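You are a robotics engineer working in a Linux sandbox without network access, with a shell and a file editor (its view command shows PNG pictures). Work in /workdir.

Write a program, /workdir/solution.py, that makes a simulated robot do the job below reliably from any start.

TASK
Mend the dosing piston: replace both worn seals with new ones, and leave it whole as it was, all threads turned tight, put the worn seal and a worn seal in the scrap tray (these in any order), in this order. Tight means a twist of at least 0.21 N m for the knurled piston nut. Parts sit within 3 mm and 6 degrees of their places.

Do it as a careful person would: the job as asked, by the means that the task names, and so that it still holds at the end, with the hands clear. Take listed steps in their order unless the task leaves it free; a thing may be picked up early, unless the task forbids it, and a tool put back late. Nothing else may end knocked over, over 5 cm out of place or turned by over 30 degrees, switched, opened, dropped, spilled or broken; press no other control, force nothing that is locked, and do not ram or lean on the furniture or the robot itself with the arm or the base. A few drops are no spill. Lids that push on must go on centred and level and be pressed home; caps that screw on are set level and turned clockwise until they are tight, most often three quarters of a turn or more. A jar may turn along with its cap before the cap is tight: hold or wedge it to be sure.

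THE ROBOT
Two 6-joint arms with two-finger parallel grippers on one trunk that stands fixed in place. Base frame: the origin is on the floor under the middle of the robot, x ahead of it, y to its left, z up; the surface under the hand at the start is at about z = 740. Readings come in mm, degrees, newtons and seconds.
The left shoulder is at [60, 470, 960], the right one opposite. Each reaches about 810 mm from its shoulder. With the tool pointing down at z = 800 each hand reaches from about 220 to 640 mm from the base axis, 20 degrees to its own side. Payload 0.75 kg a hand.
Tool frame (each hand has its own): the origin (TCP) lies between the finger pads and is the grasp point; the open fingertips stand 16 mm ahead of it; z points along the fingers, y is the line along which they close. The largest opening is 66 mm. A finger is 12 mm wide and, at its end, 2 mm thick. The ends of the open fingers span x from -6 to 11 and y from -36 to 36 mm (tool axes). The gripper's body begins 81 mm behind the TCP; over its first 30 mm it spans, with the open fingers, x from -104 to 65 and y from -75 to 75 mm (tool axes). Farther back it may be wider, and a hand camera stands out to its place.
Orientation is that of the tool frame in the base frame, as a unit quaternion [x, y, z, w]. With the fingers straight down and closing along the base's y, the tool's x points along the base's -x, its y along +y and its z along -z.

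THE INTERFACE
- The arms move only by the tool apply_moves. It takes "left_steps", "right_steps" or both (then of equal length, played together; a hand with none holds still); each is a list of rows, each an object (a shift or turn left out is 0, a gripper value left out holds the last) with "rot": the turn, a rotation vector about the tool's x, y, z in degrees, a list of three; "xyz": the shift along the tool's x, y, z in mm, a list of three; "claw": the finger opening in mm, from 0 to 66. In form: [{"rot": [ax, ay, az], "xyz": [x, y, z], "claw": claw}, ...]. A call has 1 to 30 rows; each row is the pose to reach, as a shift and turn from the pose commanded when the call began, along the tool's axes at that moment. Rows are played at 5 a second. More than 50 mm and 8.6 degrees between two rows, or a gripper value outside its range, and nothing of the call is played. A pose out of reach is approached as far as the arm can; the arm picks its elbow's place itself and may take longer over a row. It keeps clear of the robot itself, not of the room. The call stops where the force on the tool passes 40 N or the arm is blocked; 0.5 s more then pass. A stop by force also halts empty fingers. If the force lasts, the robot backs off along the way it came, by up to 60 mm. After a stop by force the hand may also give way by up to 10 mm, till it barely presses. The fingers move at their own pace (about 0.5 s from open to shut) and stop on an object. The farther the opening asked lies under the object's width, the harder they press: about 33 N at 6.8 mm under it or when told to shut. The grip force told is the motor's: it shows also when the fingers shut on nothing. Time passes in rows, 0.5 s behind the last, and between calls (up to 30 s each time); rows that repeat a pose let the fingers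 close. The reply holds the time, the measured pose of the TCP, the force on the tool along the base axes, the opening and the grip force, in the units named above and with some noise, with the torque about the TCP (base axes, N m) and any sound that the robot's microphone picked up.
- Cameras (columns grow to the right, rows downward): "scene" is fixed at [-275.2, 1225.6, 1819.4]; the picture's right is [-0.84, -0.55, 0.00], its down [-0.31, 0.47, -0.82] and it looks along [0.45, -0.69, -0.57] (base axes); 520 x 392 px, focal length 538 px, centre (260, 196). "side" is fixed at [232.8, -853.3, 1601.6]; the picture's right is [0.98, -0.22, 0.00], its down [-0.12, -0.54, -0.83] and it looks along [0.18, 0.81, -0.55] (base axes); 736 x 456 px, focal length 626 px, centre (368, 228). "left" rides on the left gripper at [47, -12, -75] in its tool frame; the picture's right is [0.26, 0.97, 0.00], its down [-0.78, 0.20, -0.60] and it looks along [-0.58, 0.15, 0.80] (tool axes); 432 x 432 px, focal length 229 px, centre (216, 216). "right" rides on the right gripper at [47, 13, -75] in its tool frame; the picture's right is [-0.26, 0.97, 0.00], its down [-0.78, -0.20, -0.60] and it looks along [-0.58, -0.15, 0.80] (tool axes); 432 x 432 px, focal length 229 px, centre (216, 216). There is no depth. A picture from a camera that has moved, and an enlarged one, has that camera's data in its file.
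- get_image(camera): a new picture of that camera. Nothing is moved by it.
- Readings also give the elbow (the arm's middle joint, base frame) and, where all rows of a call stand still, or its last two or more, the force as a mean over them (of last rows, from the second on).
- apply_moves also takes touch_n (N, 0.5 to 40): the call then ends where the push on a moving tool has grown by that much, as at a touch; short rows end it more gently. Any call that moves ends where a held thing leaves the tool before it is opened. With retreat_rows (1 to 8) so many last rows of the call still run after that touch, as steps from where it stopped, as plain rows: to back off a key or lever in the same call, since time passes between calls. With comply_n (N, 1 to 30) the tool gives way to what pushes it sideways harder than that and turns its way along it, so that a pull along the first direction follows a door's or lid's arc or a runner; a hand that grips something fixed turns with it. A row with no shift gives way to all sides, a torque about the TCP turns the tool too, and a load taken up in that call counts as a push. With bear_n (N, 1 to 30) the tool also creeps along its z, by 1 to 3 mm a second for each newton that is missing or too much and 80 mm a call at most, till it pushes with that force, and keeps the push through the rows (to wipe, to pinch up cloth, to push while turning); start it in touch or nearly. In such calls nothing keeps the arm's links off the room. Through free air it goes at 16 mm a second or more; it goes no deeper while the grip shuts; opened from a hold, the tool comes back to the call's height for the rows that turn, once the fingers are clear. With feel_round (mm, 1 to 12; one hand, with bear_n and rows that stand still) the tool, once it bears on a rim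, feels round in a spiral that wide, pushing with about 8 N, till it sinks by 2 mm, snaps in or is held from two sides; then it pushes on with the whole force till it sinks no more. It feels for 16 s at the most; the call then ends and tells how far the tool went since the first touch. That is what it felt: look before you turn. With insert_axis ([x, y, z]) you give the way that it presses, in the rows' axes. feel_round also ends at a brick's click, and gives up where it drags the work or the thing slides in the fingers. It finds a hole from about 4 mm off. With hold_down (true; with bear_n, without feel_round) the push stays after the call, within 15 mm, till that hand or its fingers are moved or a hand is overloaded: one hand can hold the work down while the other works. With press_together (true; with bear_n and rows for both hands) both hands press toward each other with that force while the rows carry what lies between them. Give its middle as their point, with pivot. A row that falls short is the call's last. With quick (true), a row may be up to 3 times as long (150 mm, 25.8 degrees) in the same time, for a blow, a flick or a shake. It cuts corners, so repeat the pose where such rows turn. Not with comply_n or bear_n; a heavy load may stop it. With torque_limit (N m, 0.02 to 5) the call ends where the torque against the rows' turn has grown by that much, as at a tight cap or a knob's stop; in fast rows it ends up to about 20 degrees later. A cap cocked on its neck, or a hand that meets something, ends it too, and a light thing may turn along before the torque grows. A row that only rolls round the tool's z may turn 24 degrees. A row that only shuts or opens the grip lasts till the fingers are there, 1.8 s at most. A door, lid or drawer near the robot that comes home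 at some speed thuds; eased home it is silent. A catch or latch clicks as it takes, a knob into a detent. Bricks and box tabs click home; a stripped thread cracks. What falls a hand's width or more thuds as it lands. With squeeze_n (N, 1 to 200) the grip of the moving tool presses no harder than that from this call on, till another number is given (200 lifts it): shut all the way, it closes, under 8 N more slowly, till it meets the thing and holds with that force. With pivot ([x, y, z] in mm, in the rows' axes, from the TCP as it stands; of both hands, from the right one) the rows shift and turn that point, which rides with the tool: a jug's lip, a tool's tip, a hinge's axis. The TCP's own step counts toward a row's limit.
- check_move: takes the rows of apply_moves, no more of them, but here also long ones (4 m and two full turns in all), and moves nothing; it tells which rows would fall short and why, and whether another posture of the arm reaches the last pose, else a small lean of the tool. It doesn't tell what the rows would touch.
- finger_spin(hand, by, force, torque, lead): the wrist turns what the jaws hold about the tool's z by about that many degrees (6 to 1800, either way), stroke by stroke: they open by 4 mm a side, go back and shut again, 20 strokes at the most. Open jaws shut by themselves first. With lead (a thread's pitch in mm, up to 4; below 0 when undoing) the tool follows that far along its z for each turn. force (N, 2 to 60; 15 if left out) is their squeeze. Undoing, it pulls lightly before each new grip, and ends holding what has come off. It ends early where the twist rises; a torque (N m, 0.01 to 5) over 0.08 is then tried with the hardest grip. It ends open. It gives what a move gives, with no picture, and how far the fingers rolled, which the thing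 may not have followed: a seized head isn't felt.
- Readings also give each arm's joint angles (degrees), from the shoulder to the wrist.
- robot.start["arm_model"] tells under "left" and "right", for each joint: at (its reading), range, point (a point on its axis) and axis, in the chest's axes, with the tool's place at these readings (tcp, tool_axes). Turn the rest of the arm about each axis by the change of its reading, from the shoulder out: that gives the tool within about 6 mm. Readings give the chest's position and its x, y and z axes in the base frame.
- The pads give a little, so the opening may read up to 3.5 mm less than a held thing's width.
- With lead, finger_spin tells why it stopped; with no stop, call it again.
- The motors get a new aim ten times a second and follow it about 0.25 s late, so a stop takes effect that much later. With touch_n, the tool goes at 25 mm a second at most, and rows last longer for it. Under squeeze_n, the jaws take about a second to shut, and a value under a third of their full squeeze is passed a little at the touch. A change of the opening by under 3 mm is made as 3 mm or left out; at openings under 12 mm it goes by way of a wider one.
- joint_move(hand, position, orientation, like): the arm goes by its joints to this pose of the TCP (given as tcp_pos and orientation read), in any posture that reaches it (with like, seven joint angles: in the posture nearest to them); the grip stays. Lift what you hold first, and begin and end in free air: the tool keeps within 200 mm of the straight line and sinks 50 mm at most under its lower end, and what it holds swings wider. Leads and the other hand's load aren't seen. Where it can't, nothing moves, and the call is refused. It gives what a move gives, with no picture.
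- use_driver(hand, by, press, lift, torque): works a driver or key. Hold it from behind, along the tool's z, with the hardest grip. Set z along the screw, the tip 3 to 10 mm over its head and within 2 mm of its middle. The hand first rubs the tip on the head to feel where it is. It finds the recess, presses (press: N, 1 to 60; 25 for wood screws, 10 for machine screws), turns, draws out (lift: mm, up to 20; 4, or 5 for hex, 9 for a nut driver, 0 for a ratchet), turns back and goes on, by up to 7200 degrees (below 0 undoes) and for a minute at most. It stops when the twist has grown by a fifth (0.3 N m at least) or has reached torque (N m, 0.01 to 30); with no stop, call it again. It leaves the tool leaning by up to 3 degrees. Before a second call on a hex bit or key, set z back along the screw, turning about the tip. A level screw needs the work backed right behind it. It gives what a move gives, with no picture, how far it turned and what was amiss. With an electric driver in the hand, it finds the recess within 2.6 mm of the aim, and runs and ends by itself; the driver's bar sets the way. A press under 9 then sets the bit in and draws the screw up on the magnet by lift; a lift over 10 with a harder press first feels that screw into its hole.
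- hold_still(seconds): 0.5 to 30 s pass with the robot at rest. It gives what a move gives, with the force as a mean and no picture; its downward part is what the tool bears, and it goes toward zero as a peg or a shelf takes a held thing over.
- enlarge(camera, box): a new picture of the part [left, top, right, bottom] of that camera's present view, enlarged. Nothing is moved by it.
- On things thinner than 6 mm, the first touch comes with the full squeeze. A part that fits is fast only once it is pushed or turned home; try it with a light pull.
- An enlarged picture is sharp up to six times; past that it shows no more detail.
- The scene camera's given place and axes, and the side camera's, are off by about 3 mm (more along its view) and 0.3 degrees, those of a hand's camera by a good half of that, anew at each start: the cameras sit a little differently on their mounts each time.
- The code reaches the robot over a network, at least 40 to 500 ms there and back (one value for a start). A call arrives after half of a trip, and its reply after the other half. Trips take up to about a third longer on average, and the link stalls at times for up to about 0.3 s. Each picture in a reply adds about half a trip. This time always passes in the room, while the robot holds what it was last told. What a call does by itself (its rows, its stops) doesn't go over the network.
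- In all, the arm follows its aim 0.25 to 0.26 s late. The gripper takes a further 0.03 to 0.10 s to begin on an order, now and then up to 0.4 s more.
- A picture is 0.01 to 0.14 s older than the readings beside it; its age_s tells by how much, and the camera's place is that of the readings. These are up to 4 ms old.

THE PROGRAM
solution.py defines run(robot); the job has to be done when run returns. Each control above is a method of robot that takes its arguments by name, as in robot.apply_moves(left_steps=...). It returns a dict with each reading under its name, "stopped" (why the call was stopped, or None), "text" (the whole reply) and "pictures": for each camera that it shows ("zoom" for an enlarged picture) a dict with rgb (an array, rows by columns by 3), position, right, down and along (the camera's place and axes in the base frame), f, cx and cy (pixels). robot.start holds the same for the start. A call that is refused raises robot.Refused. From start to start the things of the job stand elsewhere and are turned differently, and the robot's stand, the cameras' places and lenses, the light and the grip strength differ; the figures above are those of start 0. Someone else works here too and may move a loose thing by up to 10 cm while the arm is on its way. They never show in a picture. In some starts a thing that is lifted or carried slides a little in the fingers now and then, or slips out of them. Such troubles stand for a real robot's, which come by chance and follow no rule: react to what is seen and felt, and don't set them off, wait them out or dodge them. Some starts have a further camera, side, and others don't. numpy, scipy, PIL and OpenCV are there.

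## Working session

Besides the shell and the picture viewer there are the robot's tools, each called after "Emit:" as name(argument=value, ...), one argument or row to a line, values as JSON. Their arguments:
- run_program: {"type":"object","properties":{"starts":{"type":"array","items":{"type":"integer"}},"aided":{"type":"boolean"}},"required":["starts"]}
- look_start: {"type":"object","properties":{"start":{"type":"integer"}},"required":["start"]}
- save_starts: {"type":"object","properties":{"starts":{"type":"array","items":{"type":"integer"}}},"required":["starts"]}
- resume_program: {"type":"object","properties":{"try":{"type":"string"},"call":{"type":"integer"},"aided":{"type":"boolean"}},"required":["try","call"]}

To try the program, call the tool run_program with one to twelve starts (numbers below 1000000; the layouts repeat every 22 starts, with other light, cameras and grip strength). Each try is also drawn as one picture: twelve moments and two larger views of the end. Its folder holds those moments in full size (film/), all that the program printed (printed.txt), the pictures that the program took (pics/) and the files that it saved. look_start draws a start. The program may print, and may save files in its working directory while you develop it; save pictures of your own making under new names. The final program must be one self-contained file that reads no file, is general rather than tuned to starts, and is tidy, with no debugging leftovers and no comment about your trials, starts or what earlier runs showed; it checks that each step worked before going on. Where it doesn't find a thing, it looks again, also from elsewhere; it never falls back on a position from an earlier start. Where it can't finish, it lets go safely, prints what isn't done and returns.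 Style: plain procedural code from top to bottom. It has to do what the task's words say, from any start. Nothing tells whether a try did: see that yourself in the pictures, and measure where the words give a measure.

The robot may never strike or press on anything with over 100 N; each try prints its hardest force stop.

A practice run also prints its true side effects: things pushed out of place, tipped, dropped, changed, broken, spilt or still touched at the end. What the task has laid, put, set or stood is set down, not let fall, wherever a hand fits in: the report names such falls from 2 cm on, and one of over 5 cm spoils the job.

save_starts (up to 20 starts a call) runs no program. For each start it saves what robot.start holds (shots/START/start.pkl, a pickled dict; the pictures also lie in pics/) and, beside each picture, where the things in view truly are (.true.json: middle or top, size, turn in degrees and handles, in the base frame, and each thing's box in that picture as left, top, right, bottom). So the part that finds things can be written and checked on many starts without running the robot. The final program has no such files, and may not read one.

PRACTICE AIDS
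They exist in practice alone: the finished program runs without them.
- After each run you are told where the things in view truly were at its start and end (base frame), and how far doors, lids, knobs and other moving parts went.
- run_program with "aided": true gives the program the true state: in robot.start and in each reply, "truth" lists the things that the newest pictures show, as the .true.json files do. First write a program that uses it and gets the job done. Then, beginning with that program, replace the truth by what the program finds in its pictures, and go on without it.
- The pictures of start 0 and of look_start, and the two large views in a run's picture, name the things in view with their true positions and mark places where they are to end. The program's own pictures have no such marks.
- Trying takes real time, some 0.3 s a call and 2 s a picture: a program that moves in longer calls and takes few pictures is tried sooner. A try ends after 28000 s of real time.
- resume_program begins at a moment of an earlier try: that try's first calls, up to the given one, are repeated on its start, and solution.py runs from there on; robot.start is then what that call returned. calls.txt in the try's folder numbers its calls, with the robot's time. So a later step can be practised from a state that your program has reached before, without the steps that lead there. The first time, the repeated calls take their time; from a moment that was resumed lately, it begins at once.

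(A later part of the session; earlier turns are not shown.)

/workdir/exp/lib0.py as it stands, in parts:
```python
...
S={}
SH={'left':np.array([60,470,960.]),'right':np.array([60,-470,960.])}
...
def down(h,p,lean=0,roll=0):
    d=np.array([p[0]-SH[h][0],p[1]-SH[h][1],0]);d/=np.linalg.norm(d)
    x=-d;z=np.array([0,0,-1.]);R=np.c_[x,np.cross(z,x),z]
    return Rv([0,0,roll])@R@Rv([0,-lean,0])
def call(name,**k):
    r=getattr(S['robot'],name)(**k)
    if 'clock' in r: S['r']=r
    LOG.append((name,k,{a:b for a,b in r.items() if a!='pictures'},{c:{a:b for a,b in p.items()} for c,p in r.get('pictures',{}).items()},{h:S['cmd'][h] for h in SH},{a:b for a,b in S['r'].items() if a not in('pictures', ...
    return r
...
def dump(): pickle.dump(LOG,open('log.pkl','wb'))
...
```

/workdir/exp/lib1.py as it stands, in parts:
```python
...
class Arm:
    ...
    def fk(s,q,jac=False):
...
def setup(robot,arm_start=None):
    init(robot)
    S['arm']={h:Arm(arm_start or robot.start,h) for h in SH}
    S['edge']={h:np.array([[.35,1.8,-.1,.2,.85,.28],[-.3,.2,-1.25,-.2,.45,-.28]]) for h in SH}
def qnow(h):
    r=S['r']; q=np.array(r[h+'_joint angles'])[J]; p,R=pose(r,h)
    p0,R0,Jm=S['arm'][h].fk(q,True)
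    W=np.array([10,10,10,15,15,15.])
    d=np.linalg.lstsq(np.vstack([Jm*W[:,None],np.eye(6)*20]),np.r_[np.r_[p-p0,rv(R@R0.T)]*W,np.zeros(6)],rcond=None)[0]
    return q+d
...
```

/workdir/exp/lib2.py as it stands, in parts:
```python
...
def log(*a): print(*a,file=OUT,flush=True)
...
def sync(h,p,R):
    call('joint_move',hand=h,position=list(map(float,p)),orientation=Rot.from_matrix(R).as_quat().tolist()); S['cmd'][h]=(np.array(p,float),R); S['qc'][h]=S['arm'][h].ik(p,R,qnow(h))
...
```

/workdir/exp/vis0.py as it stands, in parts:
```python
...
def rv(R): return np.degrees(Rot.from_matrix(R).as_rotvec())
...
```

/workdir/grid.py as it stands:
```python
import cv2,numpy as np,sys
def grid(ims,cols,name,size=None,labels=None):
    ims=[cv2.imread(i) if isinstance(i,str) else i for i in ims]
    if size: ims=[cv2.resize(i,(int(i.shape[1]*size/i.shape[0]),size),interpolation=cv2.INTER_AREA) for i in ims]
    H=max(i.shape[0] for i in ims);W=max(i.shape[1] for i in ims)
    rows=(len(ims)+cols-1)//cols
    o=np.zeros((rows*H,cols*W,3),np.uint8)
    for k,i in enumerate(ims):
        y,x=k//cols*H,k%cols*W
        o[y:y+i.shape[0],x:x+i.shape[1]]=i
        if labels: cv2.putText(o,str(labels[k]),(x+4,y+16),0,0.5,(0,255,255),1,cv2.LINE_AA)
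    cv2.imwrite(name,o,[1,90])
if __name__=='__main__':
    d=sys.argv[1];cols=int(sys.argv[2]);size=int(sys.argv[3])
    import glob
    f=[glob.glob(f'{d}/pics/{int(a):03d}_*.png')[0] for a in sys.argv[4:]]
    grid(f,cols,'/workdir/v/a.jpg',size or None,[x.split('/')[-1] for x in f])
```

```bash
cd /workdir; cut -c1-200 runs/007_start4/log.txt; python3 - <<'E'
import glob
from grid import grid
f=sorted(glob.glob('runs/007_start4/pics/*zoom.png'))
grid(f[2:],4,'v/a.jpg',330,[x[-12:] for x in f[2:]])
E
```

```text
  glide 5.6 err [-0.4 -0.3 -1.4] res [ 0.05  0.04  0.2   0.01 -0.22 -0.02] sg [-1.  1.  1.  0. -1. -1.] 
[441.73 110.92 884.26] [-0.07 -2.3   0.  ] 0.6669508664155483
  glide 7.6 err [ 0.78 -0.25  0.36] res [ 0.01  0.08 -0.22 -0.13  0.06  0.27] sg [ 1. -1.  1. -1. -1.  1.] 
[441.19 110.71 884.02] [ 0.   -2.23  0.  ] 0.6463981881743055
  glide 9.6 err [-0.96 -0.3  -1.16] res [-0.02 -0.07  0.35  0.3  -0.33 -0.23] sg [ 0.  1.  1.  1. -1. -1.] 
      trim err [ 0.34 -0.1   1.44] d [ 0.    0.   -0.23 -0.26  0.17  0.  ] got [ 0.03  0.02 -0.53 -0.41  0.52 -0.01]
      trim err [ 0.54 -0.1  -0.46] d [ 0.    0.    0.28  0.05 -0.3   0.  ] got [-0.01  0.02  0.33 -0.01 -0.52 -0.04]
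      trim err [-1.56  0.1  -0.66] d [0.   0.   0.   0.09 0.13 0.  ] got [-0.01  0.01 -0.01  0.43  0.47  0.04]
 t 13.0 p [440.9 109.1 886.5] e [ 0.    1.28  0.65 -0.01 -0.08  0.  ] F [0.9, -1.1, -0.2] T [0.02, 0.07, 0.01] w 45.0 0.1 q7 1.0 
wound t 14.9 p [441.5 109.2 886.7] e [ 0.01  1.29  0.6  -0.17 -0.12  0.64] F [0.8, -1.1, -0.7] T [0.02, -0.08, -0.01] w 42.0 0.1 q7 -142.3 
turn0 t 18.7 p [441.  108.6 888. ] e [ 0.07  1.28  0.6  -0.11 -0.14 -0.81] F [0.2, -0.5, -1.1] T [0.05, -0.37, -0.04] w 29.0 33.2 q7 144.2 
relaxed t 19.5 p [441.  108.5 888. ] e [ 0.01  1.3   0.63 -0.01  0.    0.16] F [0.6, -1.2, -1.0] T [0.06, -0.04, 0.02] w 29.0 32.6 q7 144.4 
back0 t 23.1 p [441.1 108.1 888.4] e [-0.02  1.25  0.65  0.13 -0.11  0.75] F [0.5, 0.1, -0.4] T [-0.01, -0.02, 0.05] w 40.0 0.0 q7 -143.0 
turn1 t 26.9 p [441.3 107.9 889.7] e [ 0.06  1.27  0.58 -0.08 -0.1  -0.62] F [3.2, -2.6, 2.4] T [0.1, 0.23, -0.07] w 29.0 33.0 q7 143.6 
relaxed t 27.8 p [441.3 108.  889.7] e [-0.04  1.29  0.65  0.09  0.02  0.22] F [-0.5, 0.0, 0.4] T [-0.06, 0.03, -0.02] w 29.0 33.4 q7 143.8 
back1 t 31.4 p [441.4 107.9 890. ] e [-0.03  1.28  0.61  0.05  0.02  0.49] F [0.0, 0.1, -0.2] T [0.0, -0.02, 0.0] w 40.0 0.0 q7 -143.9 
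turn2 t 35.3 p [441.3 108.5 891.1] e [ 0.01  1.25  0.68 -0.15  0.06 -0.63] F [-0.6, 0.3, 1.3] T [0.05, 0.05, -0.04] w 29.0 32.5 q7 143.0 
relaxed t 36.2 p [441.3 108.5 891.2] e [-0.    1.3   0.6   0.    0.07  0.22] F [0.1, -0.7, -0.2] T [0.04, 0.04, 0.03] w 29.0 32.3 q7 143.2 
back2 t 39.8 p [441.  108.7 891.4] e [-0.02  1.27  0.63  0.06  0.15  0.52] F [-0.5, 0.9, -0.6] T [0.04, 0.01, 0.02] w 40.0 0.0 q7 -144.5 
turn3 t 43.7 p [441.1 108.8 892.6] e [ 0.01  1.26  0.64 -0.07  0.11 -0.52] F [-2.0, 1.4, -2.6] T [0.03, -0.02, -0.07] w 29.0 33.2 q7 142.4 
relaxed t 44.5 p [441.1 108.7 892.6] e [ 0.01  1.31  0.62 -0.01  0.02  0.16] F [0.9, -0.8, -1.8] T [0.1, 0.04, 0.06] w 29.0 33.4 q7 142.6 
back3 t 48.1 p [441.5 109.1 893.8] e [ 0.    1.26  0.47 -0.15  0.24  0.65] F [0.2, 1.0, -0.2] T [0.0, -0.02, 0.0] w 40.0 0.0 q7 -144.9 
turn4 t 52.1 p [441.  108.1 894.8] e [ 0.07  1.23  0.57 -0.01 -0.02 -0.71] F [1.2, -1.3, 2.0] T [0.14, 0.13, -0.05] w 29.2 33.0 q7 141.7 
relaxed t 53.0 p [441.  108.1 894.9] e [-0.    1.28  0.64  0.    0.02  0.31] F [0.7, -2.1, 2.2] T [0.1, 0.13, -0.02] w 29.2 32.9 q7 142.0 
back4 t 56.6 p [441.4 108.3 895.1] e [ 0.    1.24  0.67 -0.13 -0.04  0.76] F [0.9, -0.2, 0.3] T [0.02, 0.03, 0.02] w 40.1 0.1 q7 -145.5 
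turn5 t 60.5 p [441.  107.6 896. ] e [ 0.04  1.31  0.61 -0.   -0.04 -0.32] F [1.6, -1.5, -2.1] T [0.03, -0.04, -0.08] w 29.0 32.8 q7 141.4 
  glide 61.5 err [ 0.29  0.9  -7.69] res [-0.11  0.58  0.47  0.03 -0.64  0.13] sg [ 0. -1. -1.  0.  1.  0.] 
pull t 61.5 p [440.9 108.5 898.3] e [-0.11  2.69  1.71  0.03 -0.9   0.13] F [1.0, 0.0, -20.8] T [-0.14, -0.15, -0.04] w 29.2 33.0 q7 141.5 
relaxed t 62.3 p [441.2 108.4 898.1] e [-0.02  1.33  0.62  0.03 -0.07 -0.01] F [2.1, -0.7, -2.4] T [0.02, 0.27, -0.05] w 29.0 33.0 q7 141.5 
back5 t 66.1 p [440.8 109.3 898.4] e [-0.03  1.27  0.67 -0.06  0.13  0.27] F [-0.7, 0.8, 0.6] T [0.03, 0.04, 0.03] w 40.0 0.0 q7 -146.2 
turn6 t 70.1 p [441.2 108.4 899.3] e [ 0.03  1.28  0.7  -0.11 -0.18 -0.88] F [0.0, 0.0, 0.2] T [0.01, 0.09, -0.08] w 29.0 32.9 q7 140.6 
  glide 71.3 err [-0.01  0.6  -7.49] res [-0.09  0.54  0.5   0.11 -0.67  0.28] sg [ 0. -1. -1.  0.  1.  1.] 
pull t 71.3 p [440.8 109.  901.8] e [-0.09  2.65  1.75  0.11 -0.93  0.  ] F [1.5, -0.5, -20.1] T [-0.14, -0.18, -0.02] w 29.0 32.9 q7 141.0 
relaxed t 72.1 p [441.1 108.9 901.6] e [-0.01  1.32  0.65 -0.   -0.08 -0.  ] F [0.2, 0.9, -3.8] T [-0.02, 0.09, -0.02] w 28.8 32.7 q7 141.0 
back6 t 75.7 p [440.7 109.3 901.8] e [-0.04  1.28  0.66  0.07  0.07  0.61] F [-0.8, 1.1, -2.5] T [-0.02, -0.04, 0.06] w 39.8 0.1 q7 -146.4 
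turn7 t 79.5 p [441.2 108.7 903.2] e [-0.04  1.29  0.61  0.07 -0.1  -0.76] F [1.2, -0.4, -0.1] T [0.06, -0.02, -0.04] w 28.9 33.1 q7 140.2 
  glide 80.5 err [ 0.79 -0.4   0.61] res [-0.05  0.15 -0.39  0.05  0.23 -0.11] sg [ 0. -1. -1.  0.  1.  0.] 
pull t 80.5 p [441.6 108.3 913.8] e [-0.05  2.27  0.85  0.05 -0.04 -0.11] F [0.0, -0.1, -2.6] T [0.01, -0.03, 0.06] w 28.9 32.6 q7 140.1 
  glide 82.3 err [0.77 0.3  2.02] res [-0.09 -0.04 -0.32  0.02  0.26 -0.07] sg [ 1. -1. -1.  0.  1.  0.] 
```

View /workdir/v/a.jpg

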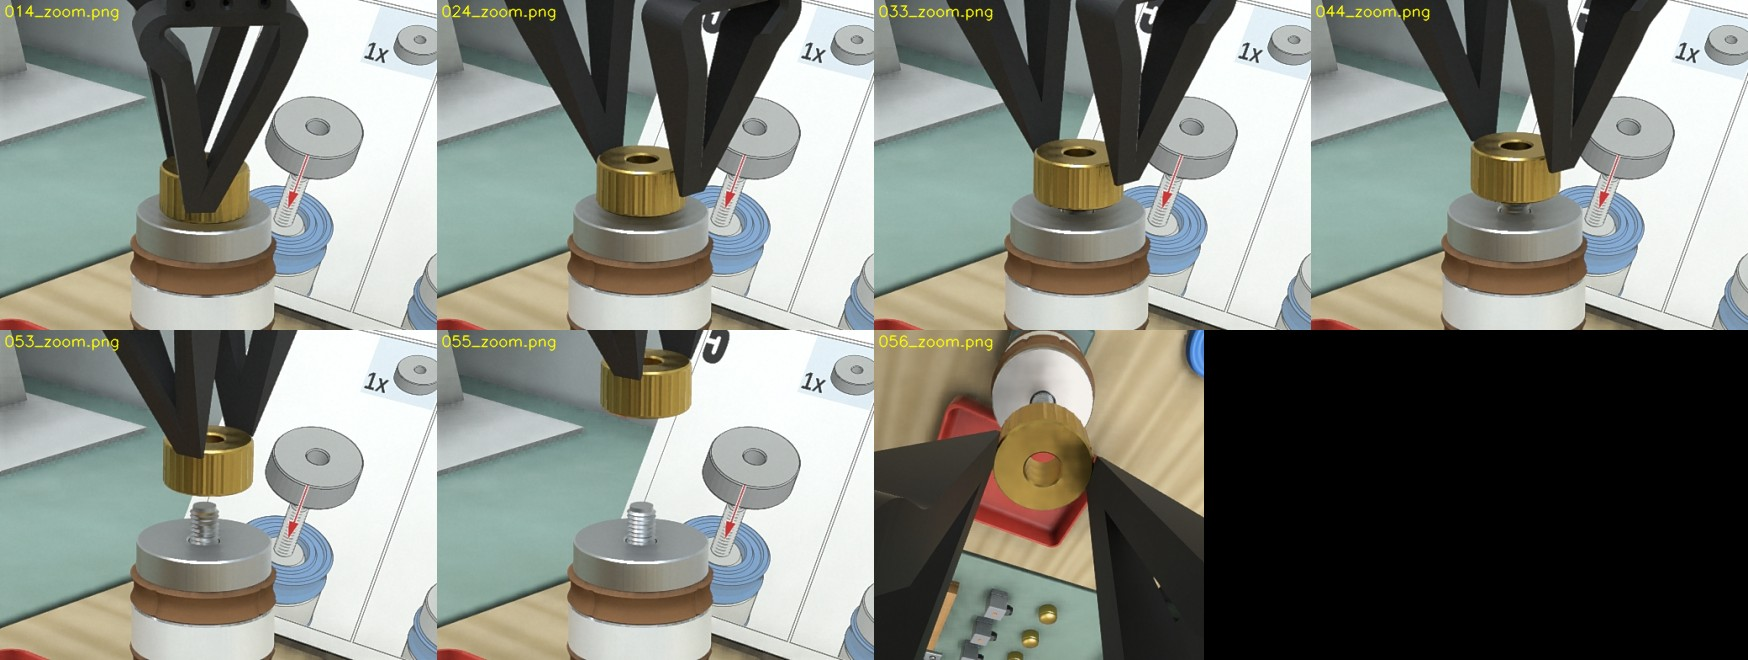

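```bash
cd /workdir; cat > exp/e5.py <<'E'
def run(robot):
    setup(robot); S['qc']={x:qnow(x) for x in SH}
    rng=np.random.default_rng(1); REC=[]
    for rad,z,lean in ((400,960,0),(480,800,0),(570,800,0),(570,930,5),(640,820,25),(380,800,10),(500,900,15)):
        for h in SH:
            s=1 if h=='left' else -1
            a=np.radians(-25*s if z>850 else -55*s)
            if z<=850: a=np.radians(-12*s)
            p=SH[h]+rad*np.array([np.cos(a),np.sin(a),0]); p[2]=z+30 if z>850 else 880
            if rad>600: p[2]=1000
            sync(h,p,down(h,p,lean))
        base={h:S['qc'][h].copy() for h in SH}
        for i in range(22):
            rows={}; prev={h:(qnow(h),S['qc'][h].copy()) for h in SH}
            for h in SH:
                tgt=base[h]+rng.uniform(-1,1,6)*[1,1.8,1.6,1,1,1]
                p0,R0=S['cmd'][h]; rows[h+'_steps']=[]
                for t in ((.6,.9,1) if i%2 else (1,)):
                    p,R=S['arm'][h].fk(S['qc'][h]+t*(tgt-S['qc'][h])); rows[h+'_steps'].append({'xyz':(R0.T@(p-p0)).tolist(),'rot':rv(R0.T@R).tolist()})
                S['cmd'][h]=(p,R); S['qc'][h]=tgt
            try: r=call('apply_moves',**rows)
            except robot.Refused as e: log('refused',e); break
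            if r['stopped']: log(r['stopped']); break
            for h in SH: REC.append((h,i%2,prev[h][0],prev[h][1],qnow(h),S['qc'][h].copy(),S['arm'][h].fk(qnow(h),True)[2],r[h+'_contact_force']))
    pickle.dump(REC,open('rec.pkl','wb'))
E
cat exp/lib0.py exp/vis0.py exp/lib1.py exp/lib2.py exp/e5.py > solution.py
```

```text
(no output)
```

Emit:
run_program(
  starts=[0,22,44],
  aided=true,
)

```text
start 0: the program ran to its end; ended at 200 s after 168 calls; force stops 0; side effects: none; picture: runs/008_start0/film.png
truly, at the start (base frame, mm): new seal middle [639.0, 78.0, 745.0], turned -90.0 degrees; guide ring middle [542.0, 163.0, 834.0], turned -90.0 degrees; new seal middle [406.0, 1.0, 745.0], turned 19.0 degrees; follower plate middle [542.0, 163.0, 858.0], turned -90.0 degrees; knurled piston nut middle [542.0, 163.0, 872.0], turned -90.0 degrees; worn seal middle [542.0, 163.0, 820.0], turned -90.0 degrees; worn seal middle [542.0, 163.0, 847.0], turned -90.0 degrees; scrap top [410.0, 182.0, 744.0], turned -119.0 degrees; white spares box left front ear middle [430.0, -115.0, 741.0], turned to -0.0 degrees (shut 90.0, open 0.0); white spares box inner wall middle [373.0, -222.0, 741.0], turned to -0.0 degrees (shut 90.0, open 0.0); white spares box wall top middle [401.0, -222.0, 741.0], turned to -0.0 degrees (shut 90.0, open 0.0); white spares box front wall middle [430.0, -222.0, 741.0], turned to -0.0 degrees (shut 90.0, open 0.0); white spares box left side middle [522.0, -115.0, 741.0], turned to -0.0 degrees (shut 90.0, open 0.0); white spares box middle [522.0, -222.0, 741.0], turned -90.0 degrees; white spares box right front ear middle [430.0, -330.0, 741.0], turned to -0.0 degrees (shut 90.0, open 0.0); scrap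 tray middle [410.0, 182.0, 754.0], turned -119.0 degrees
truly, at the end (base frame, mm): new seal middle [639.0, 78.0, 745.0], turned -90.0 degrees; guide ring middle [542.0, 163.0, 834.0], turned -90.0 degrees; new seal middle [406.0, 1.0, 745.0], turned 19.0 degrees; follower plate middle [542.0, 163.0, 858.0], turned -90.0 degrees; knurled piston nut middle [542.0, 163.0, 872.0], turned -90.0 degrees; worn seal middle [542.0, 163.0, 820.0], turned -90.0 degrees; worn seal middle [542.0, 163.0, 847.0], turned -90.0 degrees; scrap top [410.0, 182.0, 744.0], turned -119.0 degrees; white spares box middle [522.0, -222.0, 741.0], turned -90.0 degrees; white spares box right side middle [522.0, -330.0, 741.0], turned to -0.0 degrees (shut 90.0, open 0.0); white spares box front wall middle [430.0, -222.0, 741.0], turned to -0.0 degrees (shut 90.0, open 0.0); white spares box right front ear middle [430.0, -330.0, 741.0], turned to -0.0 degrees (shut 90.0, open 0.0); white spares box back wall middle [615.0, -222.0, 741.0], turned to -0.0 degrees (shut 90.0, open 0.0); white spares box wall top middle [401.0, -222.0, 741.0], turned to -0.0 degrees (shut 90.0, open 0.0); white spares box right back ear middle [614.0, -329.0, 741.0], turned to 0.0 degrees (shut 90.0, open 0.0); scrap tray middle [410.0, 182.0, 754.0], turned -119.0 degrees
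truly, parts that move: white spares box left front ear turns from 90 (shut) to 0 (open) degrees: -0 at the start, -0 to -0 on the way, -0 at the end; white spares box inner wall turns from 90 (shut) to 0 (open) degrees: -0 at the start, -0 to -0 on the way, -0 at the end; white spares box wall top turns from 90 (shut) to 0 (open) degrees: -0 at the start, -0 to -0 on the way, -0 at the end; white spares box front wall turns from 90 (shut) to 0 (open) degrees: -0 at the start, -0 to -0 on the way, -0 at the end; white spares box left side turns from 90 (shut) to 0 (open) degrees: -0 at the start, -0 to -0 on the way, -0 at the end; white spares box right front ear turns from 90 (shut) to 0 (open) degrees: -0 at the start, -0 to -0 on the way, -0 at the end; white spares box right side turns from 90 (shut) to 0 (open) degrees: -0 at the start, -0 to -0 on the way, -0 at the end; white spares box right back ear turns from 90 (shut) to 0 (open) degrees: 0 at the start, 0 to 0 on the way, 0 at the end

start 22: the program ran to its end; ended at 190 s after 168 calls; force stops 0; side effects: none; picture: runs/008_start22/film.png
truly, at the start (base frame, mm): new seal middle [639.0, 78.0, 745.0], turned -90.0 degrees; guide ring middle [542.0, 163.0, 834.0], turned -90.0 degrees; new seal middle [406.0, 1.0, 745.0], turned 19.0 degrees; follower plate middle [542.0, 163.0, 858.0], turned -90.0 degrees; knurled piston nut middle [542.0, 163.0, 872.0], turned -90.0 degrees; worn seal middle [542.0, 163.0, 820.0], turned -90.0 degrees; worn seal middle [542.0, 163.0, 847.0], turned -90.0 degrees; scrap top [410.0, 182.0, 744.0], turned -119.0 degrees; scrap tray middle [410.0, 182.0, 754.0], turned -119.0 degrees; white spares box left front ear middle [430.0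, -115.0, 741.0], turned to -0.0 degrees (shut 90.0, open 0.0); white spares box inner wall middle [373.0, -222.0, 741.0], turned to -0.0 degrees (shut 90.0, open 0.0); white spares box wall top middle [401.0, -222.0, 741.0], turned to -0.0 degrees (shut 90.0, open 0.0); white spares box front wall middle [430.0, -222.0, 741.0], turned to -0.0 degrees (shut 90.0, open 0.0); white spares box left side middle [522.0, -115.0, 741.0], turned to -0.0 degrees (shut 90.0, open 0.0); knurled coil nut middle [412.0, 443.0, 748.0], turned 90.0 degrees; coil plug middle [477.0, 443.0, 754.0], turned -90.0 degrees
truly, at the end (base frame, mm): new seal middle [639.0, 78.0, 745.0], turned -90.0 degrees; guide ring middle [542.0, 163.0, 834.0], turned -90.0 degrees; new seal middle [406.0, 1.0, 745.0], turned 19.0 degrees; follower plate middle [542.0, 163.0, 858.0], turned -90.0 degrees; knurled piston nut middle [542.0, 163.0, 872.0], turned -90.0 degrees; worn seal middle [542.0, 163.0, 820.0], turned -90.0 degrees; worn seal middle [542.0, 163.0, 847.0], turned -90.0 degrees; scrap top [410.0, 182.0, 744.0], turned -119.0 degrees; white spares box middle [522.0, -222.0, 741.0], turned -90.0 degrees; white spares box right side middle [522.0, -330.0, 741.0], turned to -0.0 degrees (shut 90.0, open 0.0); white spares box front wall middle [430.0, -222.0, 741.0], turned to -0.0 degrees (shut 90.0, open 0.0); white spares box right front ear middle [430.0, -330.0, 741.0], turned to -0.0 degrees (shut 90.0, open 0.0); white spares box back wall middle [615.0, -222.0, 741.0], turned to -0.0 degrees (shut 90.0, open 0.0); white spares box right back ear middle [614.0, -329.0, 741.0], turned to 0.0 degrees (shut 90.0, open 0.0); scrap tray middle [410.0, 182.0, 754.0], turned -119.0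 degrees; white spares box inner wall middle [373.0, -222.0, 741.0], turned to -0.0 degrees (shut 90.0, open 0.0)
truly, parts that move: white spares box left front ear turns from 90 (shut) to 0 (open) degrees: -0 at the start, -0 to -0 on the way, -0 at the end; white spares box inner wall turns from 90 (shut) to 0 (open) degrees: -0 at the start, -0 to -0 on the way, -0 at the end; white spares box wall top turns from 90 (shut) to 0 (open) degrees: -0 at the start, -0 to -0 on the way, -0 at the end; white spares box front wall turns from 90 (shut) to 0 (open) degrees: -0 at the start, -0 to -0 on the way, -0 at the end; white spares box left side turns from 90 (shut) to 0 (open) degrees: -0 at the start, -0 to -0 on the way, -0 at the end; white spares box right front ear turns from 90 (shut) to 0 (open) degrees: -0 at the start, -0 to -0 on the way, -0 at the end; white spares box right side turns from 90 (shut) to 0 (open) degrees: -0 at the start, -0 to -0 on the way, -0 at the end; white spares box right back ear turns from 90 (shut) to 0 (open) degrees: 0 at the start, 0 to 0 on the way, 0 at the end

start 44: the program ran to its end; ended at 180 s after 168 calls; force stops 0; side effects: none; picture: runs/008_start44/film.png
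truly, at the start (base frame, mm): new seal middle [639.0, 78.0, 745.0], turned -90.0 degrees; guide ring middle [542.0, 163.0, 834.0], turned -90.0 degrees; new seal middle [406.0, 1.0, 745.0], turned 19.0 degrees; follower plate middle [542.0, 163.0, 858.0], turned -90.0 degrees; knurled piston nut middle [542.0, 163.0, 872.0], turned -90.0 degrees; worn seal middle [542.0, 163.0, 820.0], turned -90.0 degrees; worn seal middle [542.0, 163.0, 847.0], turned -90.0 degrees; scrap top [410.0, 182.0, 744.0], turned -119.0 degrees; white spares box left front ear middle [430.0, -115.0, 741.0], turned to -0.0 degrees (shut 90.0, open 0.0); white spares box inner wall middle [373.0, -222.0, 741.0], turned to -0.0 degrees (shut 90.0, open 0.0); white spares box wall top middle [401.0, -222.0, 741.0], turned to -0.0 degrees (shut 90.0, open 0.0); white spares box front wall middle [430.0, -222.0, 741.0], turned to -0.0 degrees (shut 90.0, open 0.0); white spares box left side middle [522.0, -115.0, 741.0], turned to -0.0 degrees (shut 90.0, open 0.0); white spares box middle [522.0, -222.0, 741.0], turned -90.0 degrees; scrap tray middle [410.0, 182.0, 754.0], turned -119.0 degrees; white spares box right front ear middle [430.0, -330.0, 741.0], turned to -0.0 degrees (shut 90.0, open 0.0)
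truly, at the end (base frame, mm): new seal middle [639.0, 78.0, 745.0], turned -90.0 degrees; guide ring middle [542.0, 163.0, 834.0], turned -90.0 degrees; new seal middle [406.0, 1.0, 745.0], turned 19.0 degrees; follower plate middle [542.0, 163.0, 858.0], turned -90.0 degrees; knurled piston nut middle [542.0, 163.0, 872.0], turned -90.0 degrees; worn seal middle [542.0, 163.0, 820.0], turned -90.0 degrees; worn seal middle [542.0, 163.0, 847.0], turned -90.0 degrees; scrap top [410.0, 182.0, 744.0], turned -119.0 degrees; white spares box middle [522.0, -222.0, 741.0], turned -90.0 degrees; white spares box right side middle [522.0, -330.0, 741.0], turned to -0.0 degrees (shut 90.0, open 0.0); white spares box front wall middle [430.0, -222.0, 741.0], turned to -0.0 degrees (shut 90.0, open 0.0); white spares box right front ear middle [430.0, -330.0, 741.0], turned to -0.0 degrees (shut 90.0, open 0.0); white spares box back wall middle [615.0, -222.0, 741.0], turned to -0.0 degrees (shut 90.0, open 0.0); white spares box wall top middle [401.0, -222.0, 741.0], turned to -0.0 degrees (shut 90.0, open 0.0); white spares box right back ear middle [614.0, -329.0, 741.0], turned to 0.0 degrees (shut 90.0, open 0.0); scrap tray middle [410.0, 182.0, 754.0], turned -119.0 degrees
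truly, parts that move: white spares box left front ear turns from 90 (shut) to 0 (open) degrees: -0 at the start, -0 to -0 on the way, -0 at the end; white spares box inner wall turns from 90 (shut) to 0 (open) degrees: -0 at the start, -0 to -0 on the way, -0 at the end; white spares box wall top turns from 90 (shut) to 0 (open) degrees: -0 at the start, -0 to -0 on the way, -0 at the end; white spares box front wall turns from 90 (shut) to 0 (open) degrees: -0 at the start, -0 to -0 on the way, -0 at the end; white spares box left side turns from 90 (shut) to 0 (open) degrees: -0 at the start, -0 to -0 on the way, -0 at the end; white spares box right front ear turns from 90 (shut) to 0 (open) degrees: -0 at the start, -0 to -0 on the way, -0 at the end; white spares box right side turns from 90 (shut) to 0 (open) degrees: -0 at the start, -0 to -0 on the way, -0 at the end; white spares box right back ear turns from 90 (shut) to 0 (open) degrees: 0 at the start, 0 to 0 on the way, 0 at the end
```

```bash
cd /workdir; cat > an4.py <<'E'
import pickle,numpy as np
np.set_printoptions(precision=2,suppress=True,linewidth=200)
for st in (0,22,44):
  R=pickle.load(open(f'runs/008_start{st}/rec.pkl','rb'))
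  for hh in ('left','right'):
    rec=[r for r in R if r[0]==hh]
    q0=np.array([r[2] for r in rec]);c0=np.array([r[3] for r in rec]);q=np.array([r[4] for r in rec]);c=np.array([r[5] for r in rec]);Jm=np.array([r[6] for r in rec]);slow=np.array([r[1] for r in rec])
    e=q-c; dq=q-q0
    a=np.radians(q[:,1]+11.3); b=np.radians(q[:,1]+q[:,2]); g=np.radians(q[:,1]+q[:,2]+q[:,4])
    up=.306*np.sin(a); fo=.3*np.sin(b); to=.2*np.sin(g)
    dx=np.einsum('nij,nj->ni',Jm,e); Ji=np.linalg.inv(Jm)
    fz=Ji[:,:,2]*dx[:,2:3]; fxy=np.einsum('nij,nj->ni',Ji[:,:,:2],dx[:,:2])
    print(st,hh)
    for j in range(6):
        m=np.abs(dq[:,j])>.15; s=np.sign(dq[:,j])
        cols={'1':np.ones(len(e)),'s':s}
        if j==1: cols.update(up=up,fo=fo,to=to,sr=s*(up+fo-.5))
        if j==2: cols.update(fo=fo,to=to)
        if j==4: cols.update(to=to)
        X0=np.array(list(cols.values())).T
        b0=np.linalg.lstsq(X0[m],e[m,j],rcond=None)[0]; r0=(e[:,j]-X0@b0)
        cols.update(sd=s*np.minimum(np.abs(dq[:,j]),1.5))
        if j in(1,2,4): cols.update(fz=fz[:,j],fxy=fxy[:,j],s1=np.sign(dq[:,1])*(j!=1))
        X=np.array(list(cols.values())).T
        bb=np.linalg.lstsq(X[m],e[m,j],rcond=None)[0]; res=(e[:,j]-X@bb)
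        print('  ',j,m.sum(),'simple',b0,'sd %.2f'%r0[m].std(),'|',' '.join(f'{k}={v:.2f}' for k,v in zip(cols,bb)),'sd fast %.2f slow %.2f'%(res[m&(slow==0)].std(),res[m&(slow==1)].std()))
E
python3 an4.py
```

```text
0 left
   0 95 simple [-0.   -0.19] sd 0.12 | 1=0.00 s=-0.24 sd=0.08 sd fast 0.12 slow 0.11
   1 94 simple [ 0.31 -0.63  2.11  1.7  -2.9  -0.1 ] sd 0.45 | 1=0.87 s=-0.45 up=3.81 fo=-0.67 to=-2.82 sr=-0.65 sd=-0.30 fz=0.05 fxy=0.25 s1=0.00 sd fast 0.40 slow 0.42
   2 118 simple [-1.61 -0.18  7.78  3.48] sd 0.61 | 1=-0.37 s=-0.31 fo=1.20 to=7.13 sd=0.33 fz=-0.00 fxy=0.34 s1=0.05 sd fast 0.44 slow 0.43
   3 121 simple [-0.02 -0.1 ] sd 0.14 | 1=-0.02 s=-0.04 sd=-0.10 sd fast 0.14 slow 0.12
   4 131 simple [-0.01  0.01  0.65] sd 0.33 | 1=0.13 s=-0.07 to=0.27 sd=0.10 fz=0.01 fxy=0.17 s1=-0.05 sd fast 0.32 slow 0.30
   5 98 simple [-0.04 -0.29] sd 0.21 | 1=-0.04 s=-0.27 sd=-0.02 sd fast 0.22 slow 0.19
0 right
   0 72 simple [-0.03 -0.29] sd 0.13 | 1=-0.03 s=-0.36 sd=0.11 sd fast 0.17 slow 0.08
   1 94 simple [ 0.7  -0.61  4.33 -1.45  1.16 -0.08] sd 0.35 | 1=0.98 s=-0.53 up=4.67 fo=-2.40 to=0.65 sr=-0.22 sd=-0.13 fz=-0.01 fxy=0.07 s1=0.00 sd fast 0.37 slow 0.31
   2 123 simple [ 0.2  -0.15  1.37 -2.06] sd 0.55 | 1=0.70 s=-0.23 fo=-1.59 to=-0.59 sd=0.18 fz=0.00 fxy=0.19 s1=-0.06 sd fast 0.53 slow 0.49
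   3 115 simple [-0.01 -0.11] sd 0.15 | 1=-0.02 s=-0.11 sd=-0.01 sd fast 0.16 slow 0.15
   4 127 simple [-0.06  0.    4.01] sd 0.32 | 1=-0.08 s=-0.09 to=3.96 sd=0.14 fz=-0.00 fxy=-0.00 s1=0.06 sd fast 0.35 slow 0.26
   5 107 simple [-0.01 -0.21] sd 0.19 | 1=-0.01 s=-0.21 sd=0.01 sd fast 0.16 slow 0.21
22 left
   0 91 simple [-0.01 -0.18] sd 0.12 | 1=-0.01 s=-0.22 sd=0.06 sd fast 0.12 slow 0.11
   1 91 simple [ 0.05 -0.6   2.81  1.96 -1.58  0.41] sd 0.45 | 1=0.14 s=-0.43 up=4.26 fo=1.26 to=-0.91 sr=-0.05 sd=-0.24 fz=0.09 fxy=0.21 s1=0.00 sd fast 0.42 slow 0.42
   2 119 simple [-0.6  -0.14  4.18  4.18] sd 0.60 | 1=0.27 s=-0.28 fo=-0.94 to=6.21 sd=0.34 fz=0.01 fxy=0.33 s1=0.02 sd fast 0.50 slow 0.47
   3 108 simple [-0.03 -0.13] sd 0.15 | 1=-0.03 s=-0.06 sd=-0.10 sd fast 0.15 slow 0.15
   4 128 simple [-0.   -0.01 -1.25] sd 0.35 | 1=0.11 s=-0.01 to=-0.74 sd=-0.00 fz=0.02 fxy=0.09 s1=-0.01 sd fast 0.35 slow 0.33
   5 107 simple [-0.02 -0.25] sd 0.18 | 1=-0.02 s=-0.26 sd=0.01 sd fast 0.19 slow 0.17
22 right
   0 74 simple [ 0.01 -0.32] sd 0.09 | 1=0.01 s=-0.39 sd=0.13 sd fast 0.09 slow 0.09
   1 98 simple [ 0.33 -0.58  2.63  0.94  0.79  0.11] sd 0.35 | 1=0.65 s=-0.44 up=3.76 fo=-0.39 to=0.43 sr=-0.15 sd=-0.20 fz=0.04 fxy=0.20 s1=0.00 sd fast 0.36 slow 0.28
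   2 107 simple [-0.76 -0.26  4.76  1.56] sd 0.54 | 1=0.53 s=-0.28 fo=-1.45 to=1.29 sd=0.16 fz=0.03 fxy=0.23 s1=-0.00 sd fast 0.52 slow 0.43
   3 119 simple [-0.03 -0.11] sd 0.13 | 1=-0.03 s=-0.12 sd=0.01 sd fast 0.11 slow 0.14
   4 121 simple [ 0.04 -0.03 -0.79] sd 0.31 | 1=0.13 s=-0.07 to=0.82 sd=0.06 fz=0.05 fxy=-0.01 s1=-0.04 sd fast 0.34 slow 0.26
   5 99 simple [ 0.   -0.21] sd 0.18 | 1=0.00 s=-0.21 sd=0.01 sd fast 0.16 slow 0.19
44 left
   0 88 simple [ 0.  -0.2] sd 0.10 | 1=0.01 s=-0.27 sd=0.10 sd fast 0.09 slow 0.09
   1 92 simple [ 0.14 -0.66  2.41  1.98 -2.63 -0.  ] sd 0.34 | 1=0.09 s=-0.46 up=3.39 fo=1.83 to=-1.90 sr=-0.37 sd=-0.29 fz=0.06 fxy=0.13 s1=0.00 sd fast 0.25 slow 0.38
   2 119 simple [-0.13 -0.19  2.44  0.33] sd 0.42 | 1=0.55 s=-0.25 fo=-1.22 to=1.91 sd=0.16 fz=0.01 fxy=0.19 s1=0.08 sd fast 0.31 slow 0.42
   3 116 simple [-0.04 -0.12] sd 0.14 | 1=-0.05 s=-0.09 sd=-0.05 sd fast 0.13 slow 0.15
   4 128 simple [ 0.03 -0.02  1.86] sd 0.26 | 1=0.09 s=-0.06 to=2.59 sd=0.07 fz=0.03 fxy=-0.02 s1=-0.06 sd fast 0.24 slow 0.27
   5 104 simple [ 0.01 -0.29] sd 0.18 | 1=0.01 s=-0.28 sd=-0.02 sd fast 0.18 slow 0.18
44 right
   0 79 simple [-0.02 -0.32] sd 0.09 | 1=-0.01 s=-0.37 sd=0.08 sd fast 0.09 slow 0.07
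   1 92 simple [-0.36 -0.7   3.29  3.32  0.25 -1.04] sd 0.39 | 1=-0.25 s=-0.63 up=4.49 fo=2.68 to=1.23 sr=-1.27 sd=-0.12 fz=0.07 fxy=0.22 s1=0.00 sd fast 0.32 slow 0.41
   2 114 simple [ 0.39 -0.21  0.45  0.86] sd 0.54 | 1=-0.66 s=-0.10 fo=2.90 to=6.76 sd=0.01 fz=-0.07 fxy=0.28 s1=-0.03 sd fast 0.43 slow 0.44
   3 114 simple [-0.04 -0.12] sd 0.15 | 1=-0.04 s=-0.10 sd=-0.02 sd fast 0.15 slow 0.16
   4 131 simple [ 0.02 -0.    1.65] sd 0.30 | 1=-0.00 s=-0.01 to=0.08 sd=0.01 fz=-0.04 fxy=0.09 s1=-0.01 sd fast 0.29 slow 0.30
   5 95 simple [ 0.   -0.24] sd 0.19 | 1=0.00 s=-0.22 sd=-0.03 sd fast 0.19 slow 0.18
```

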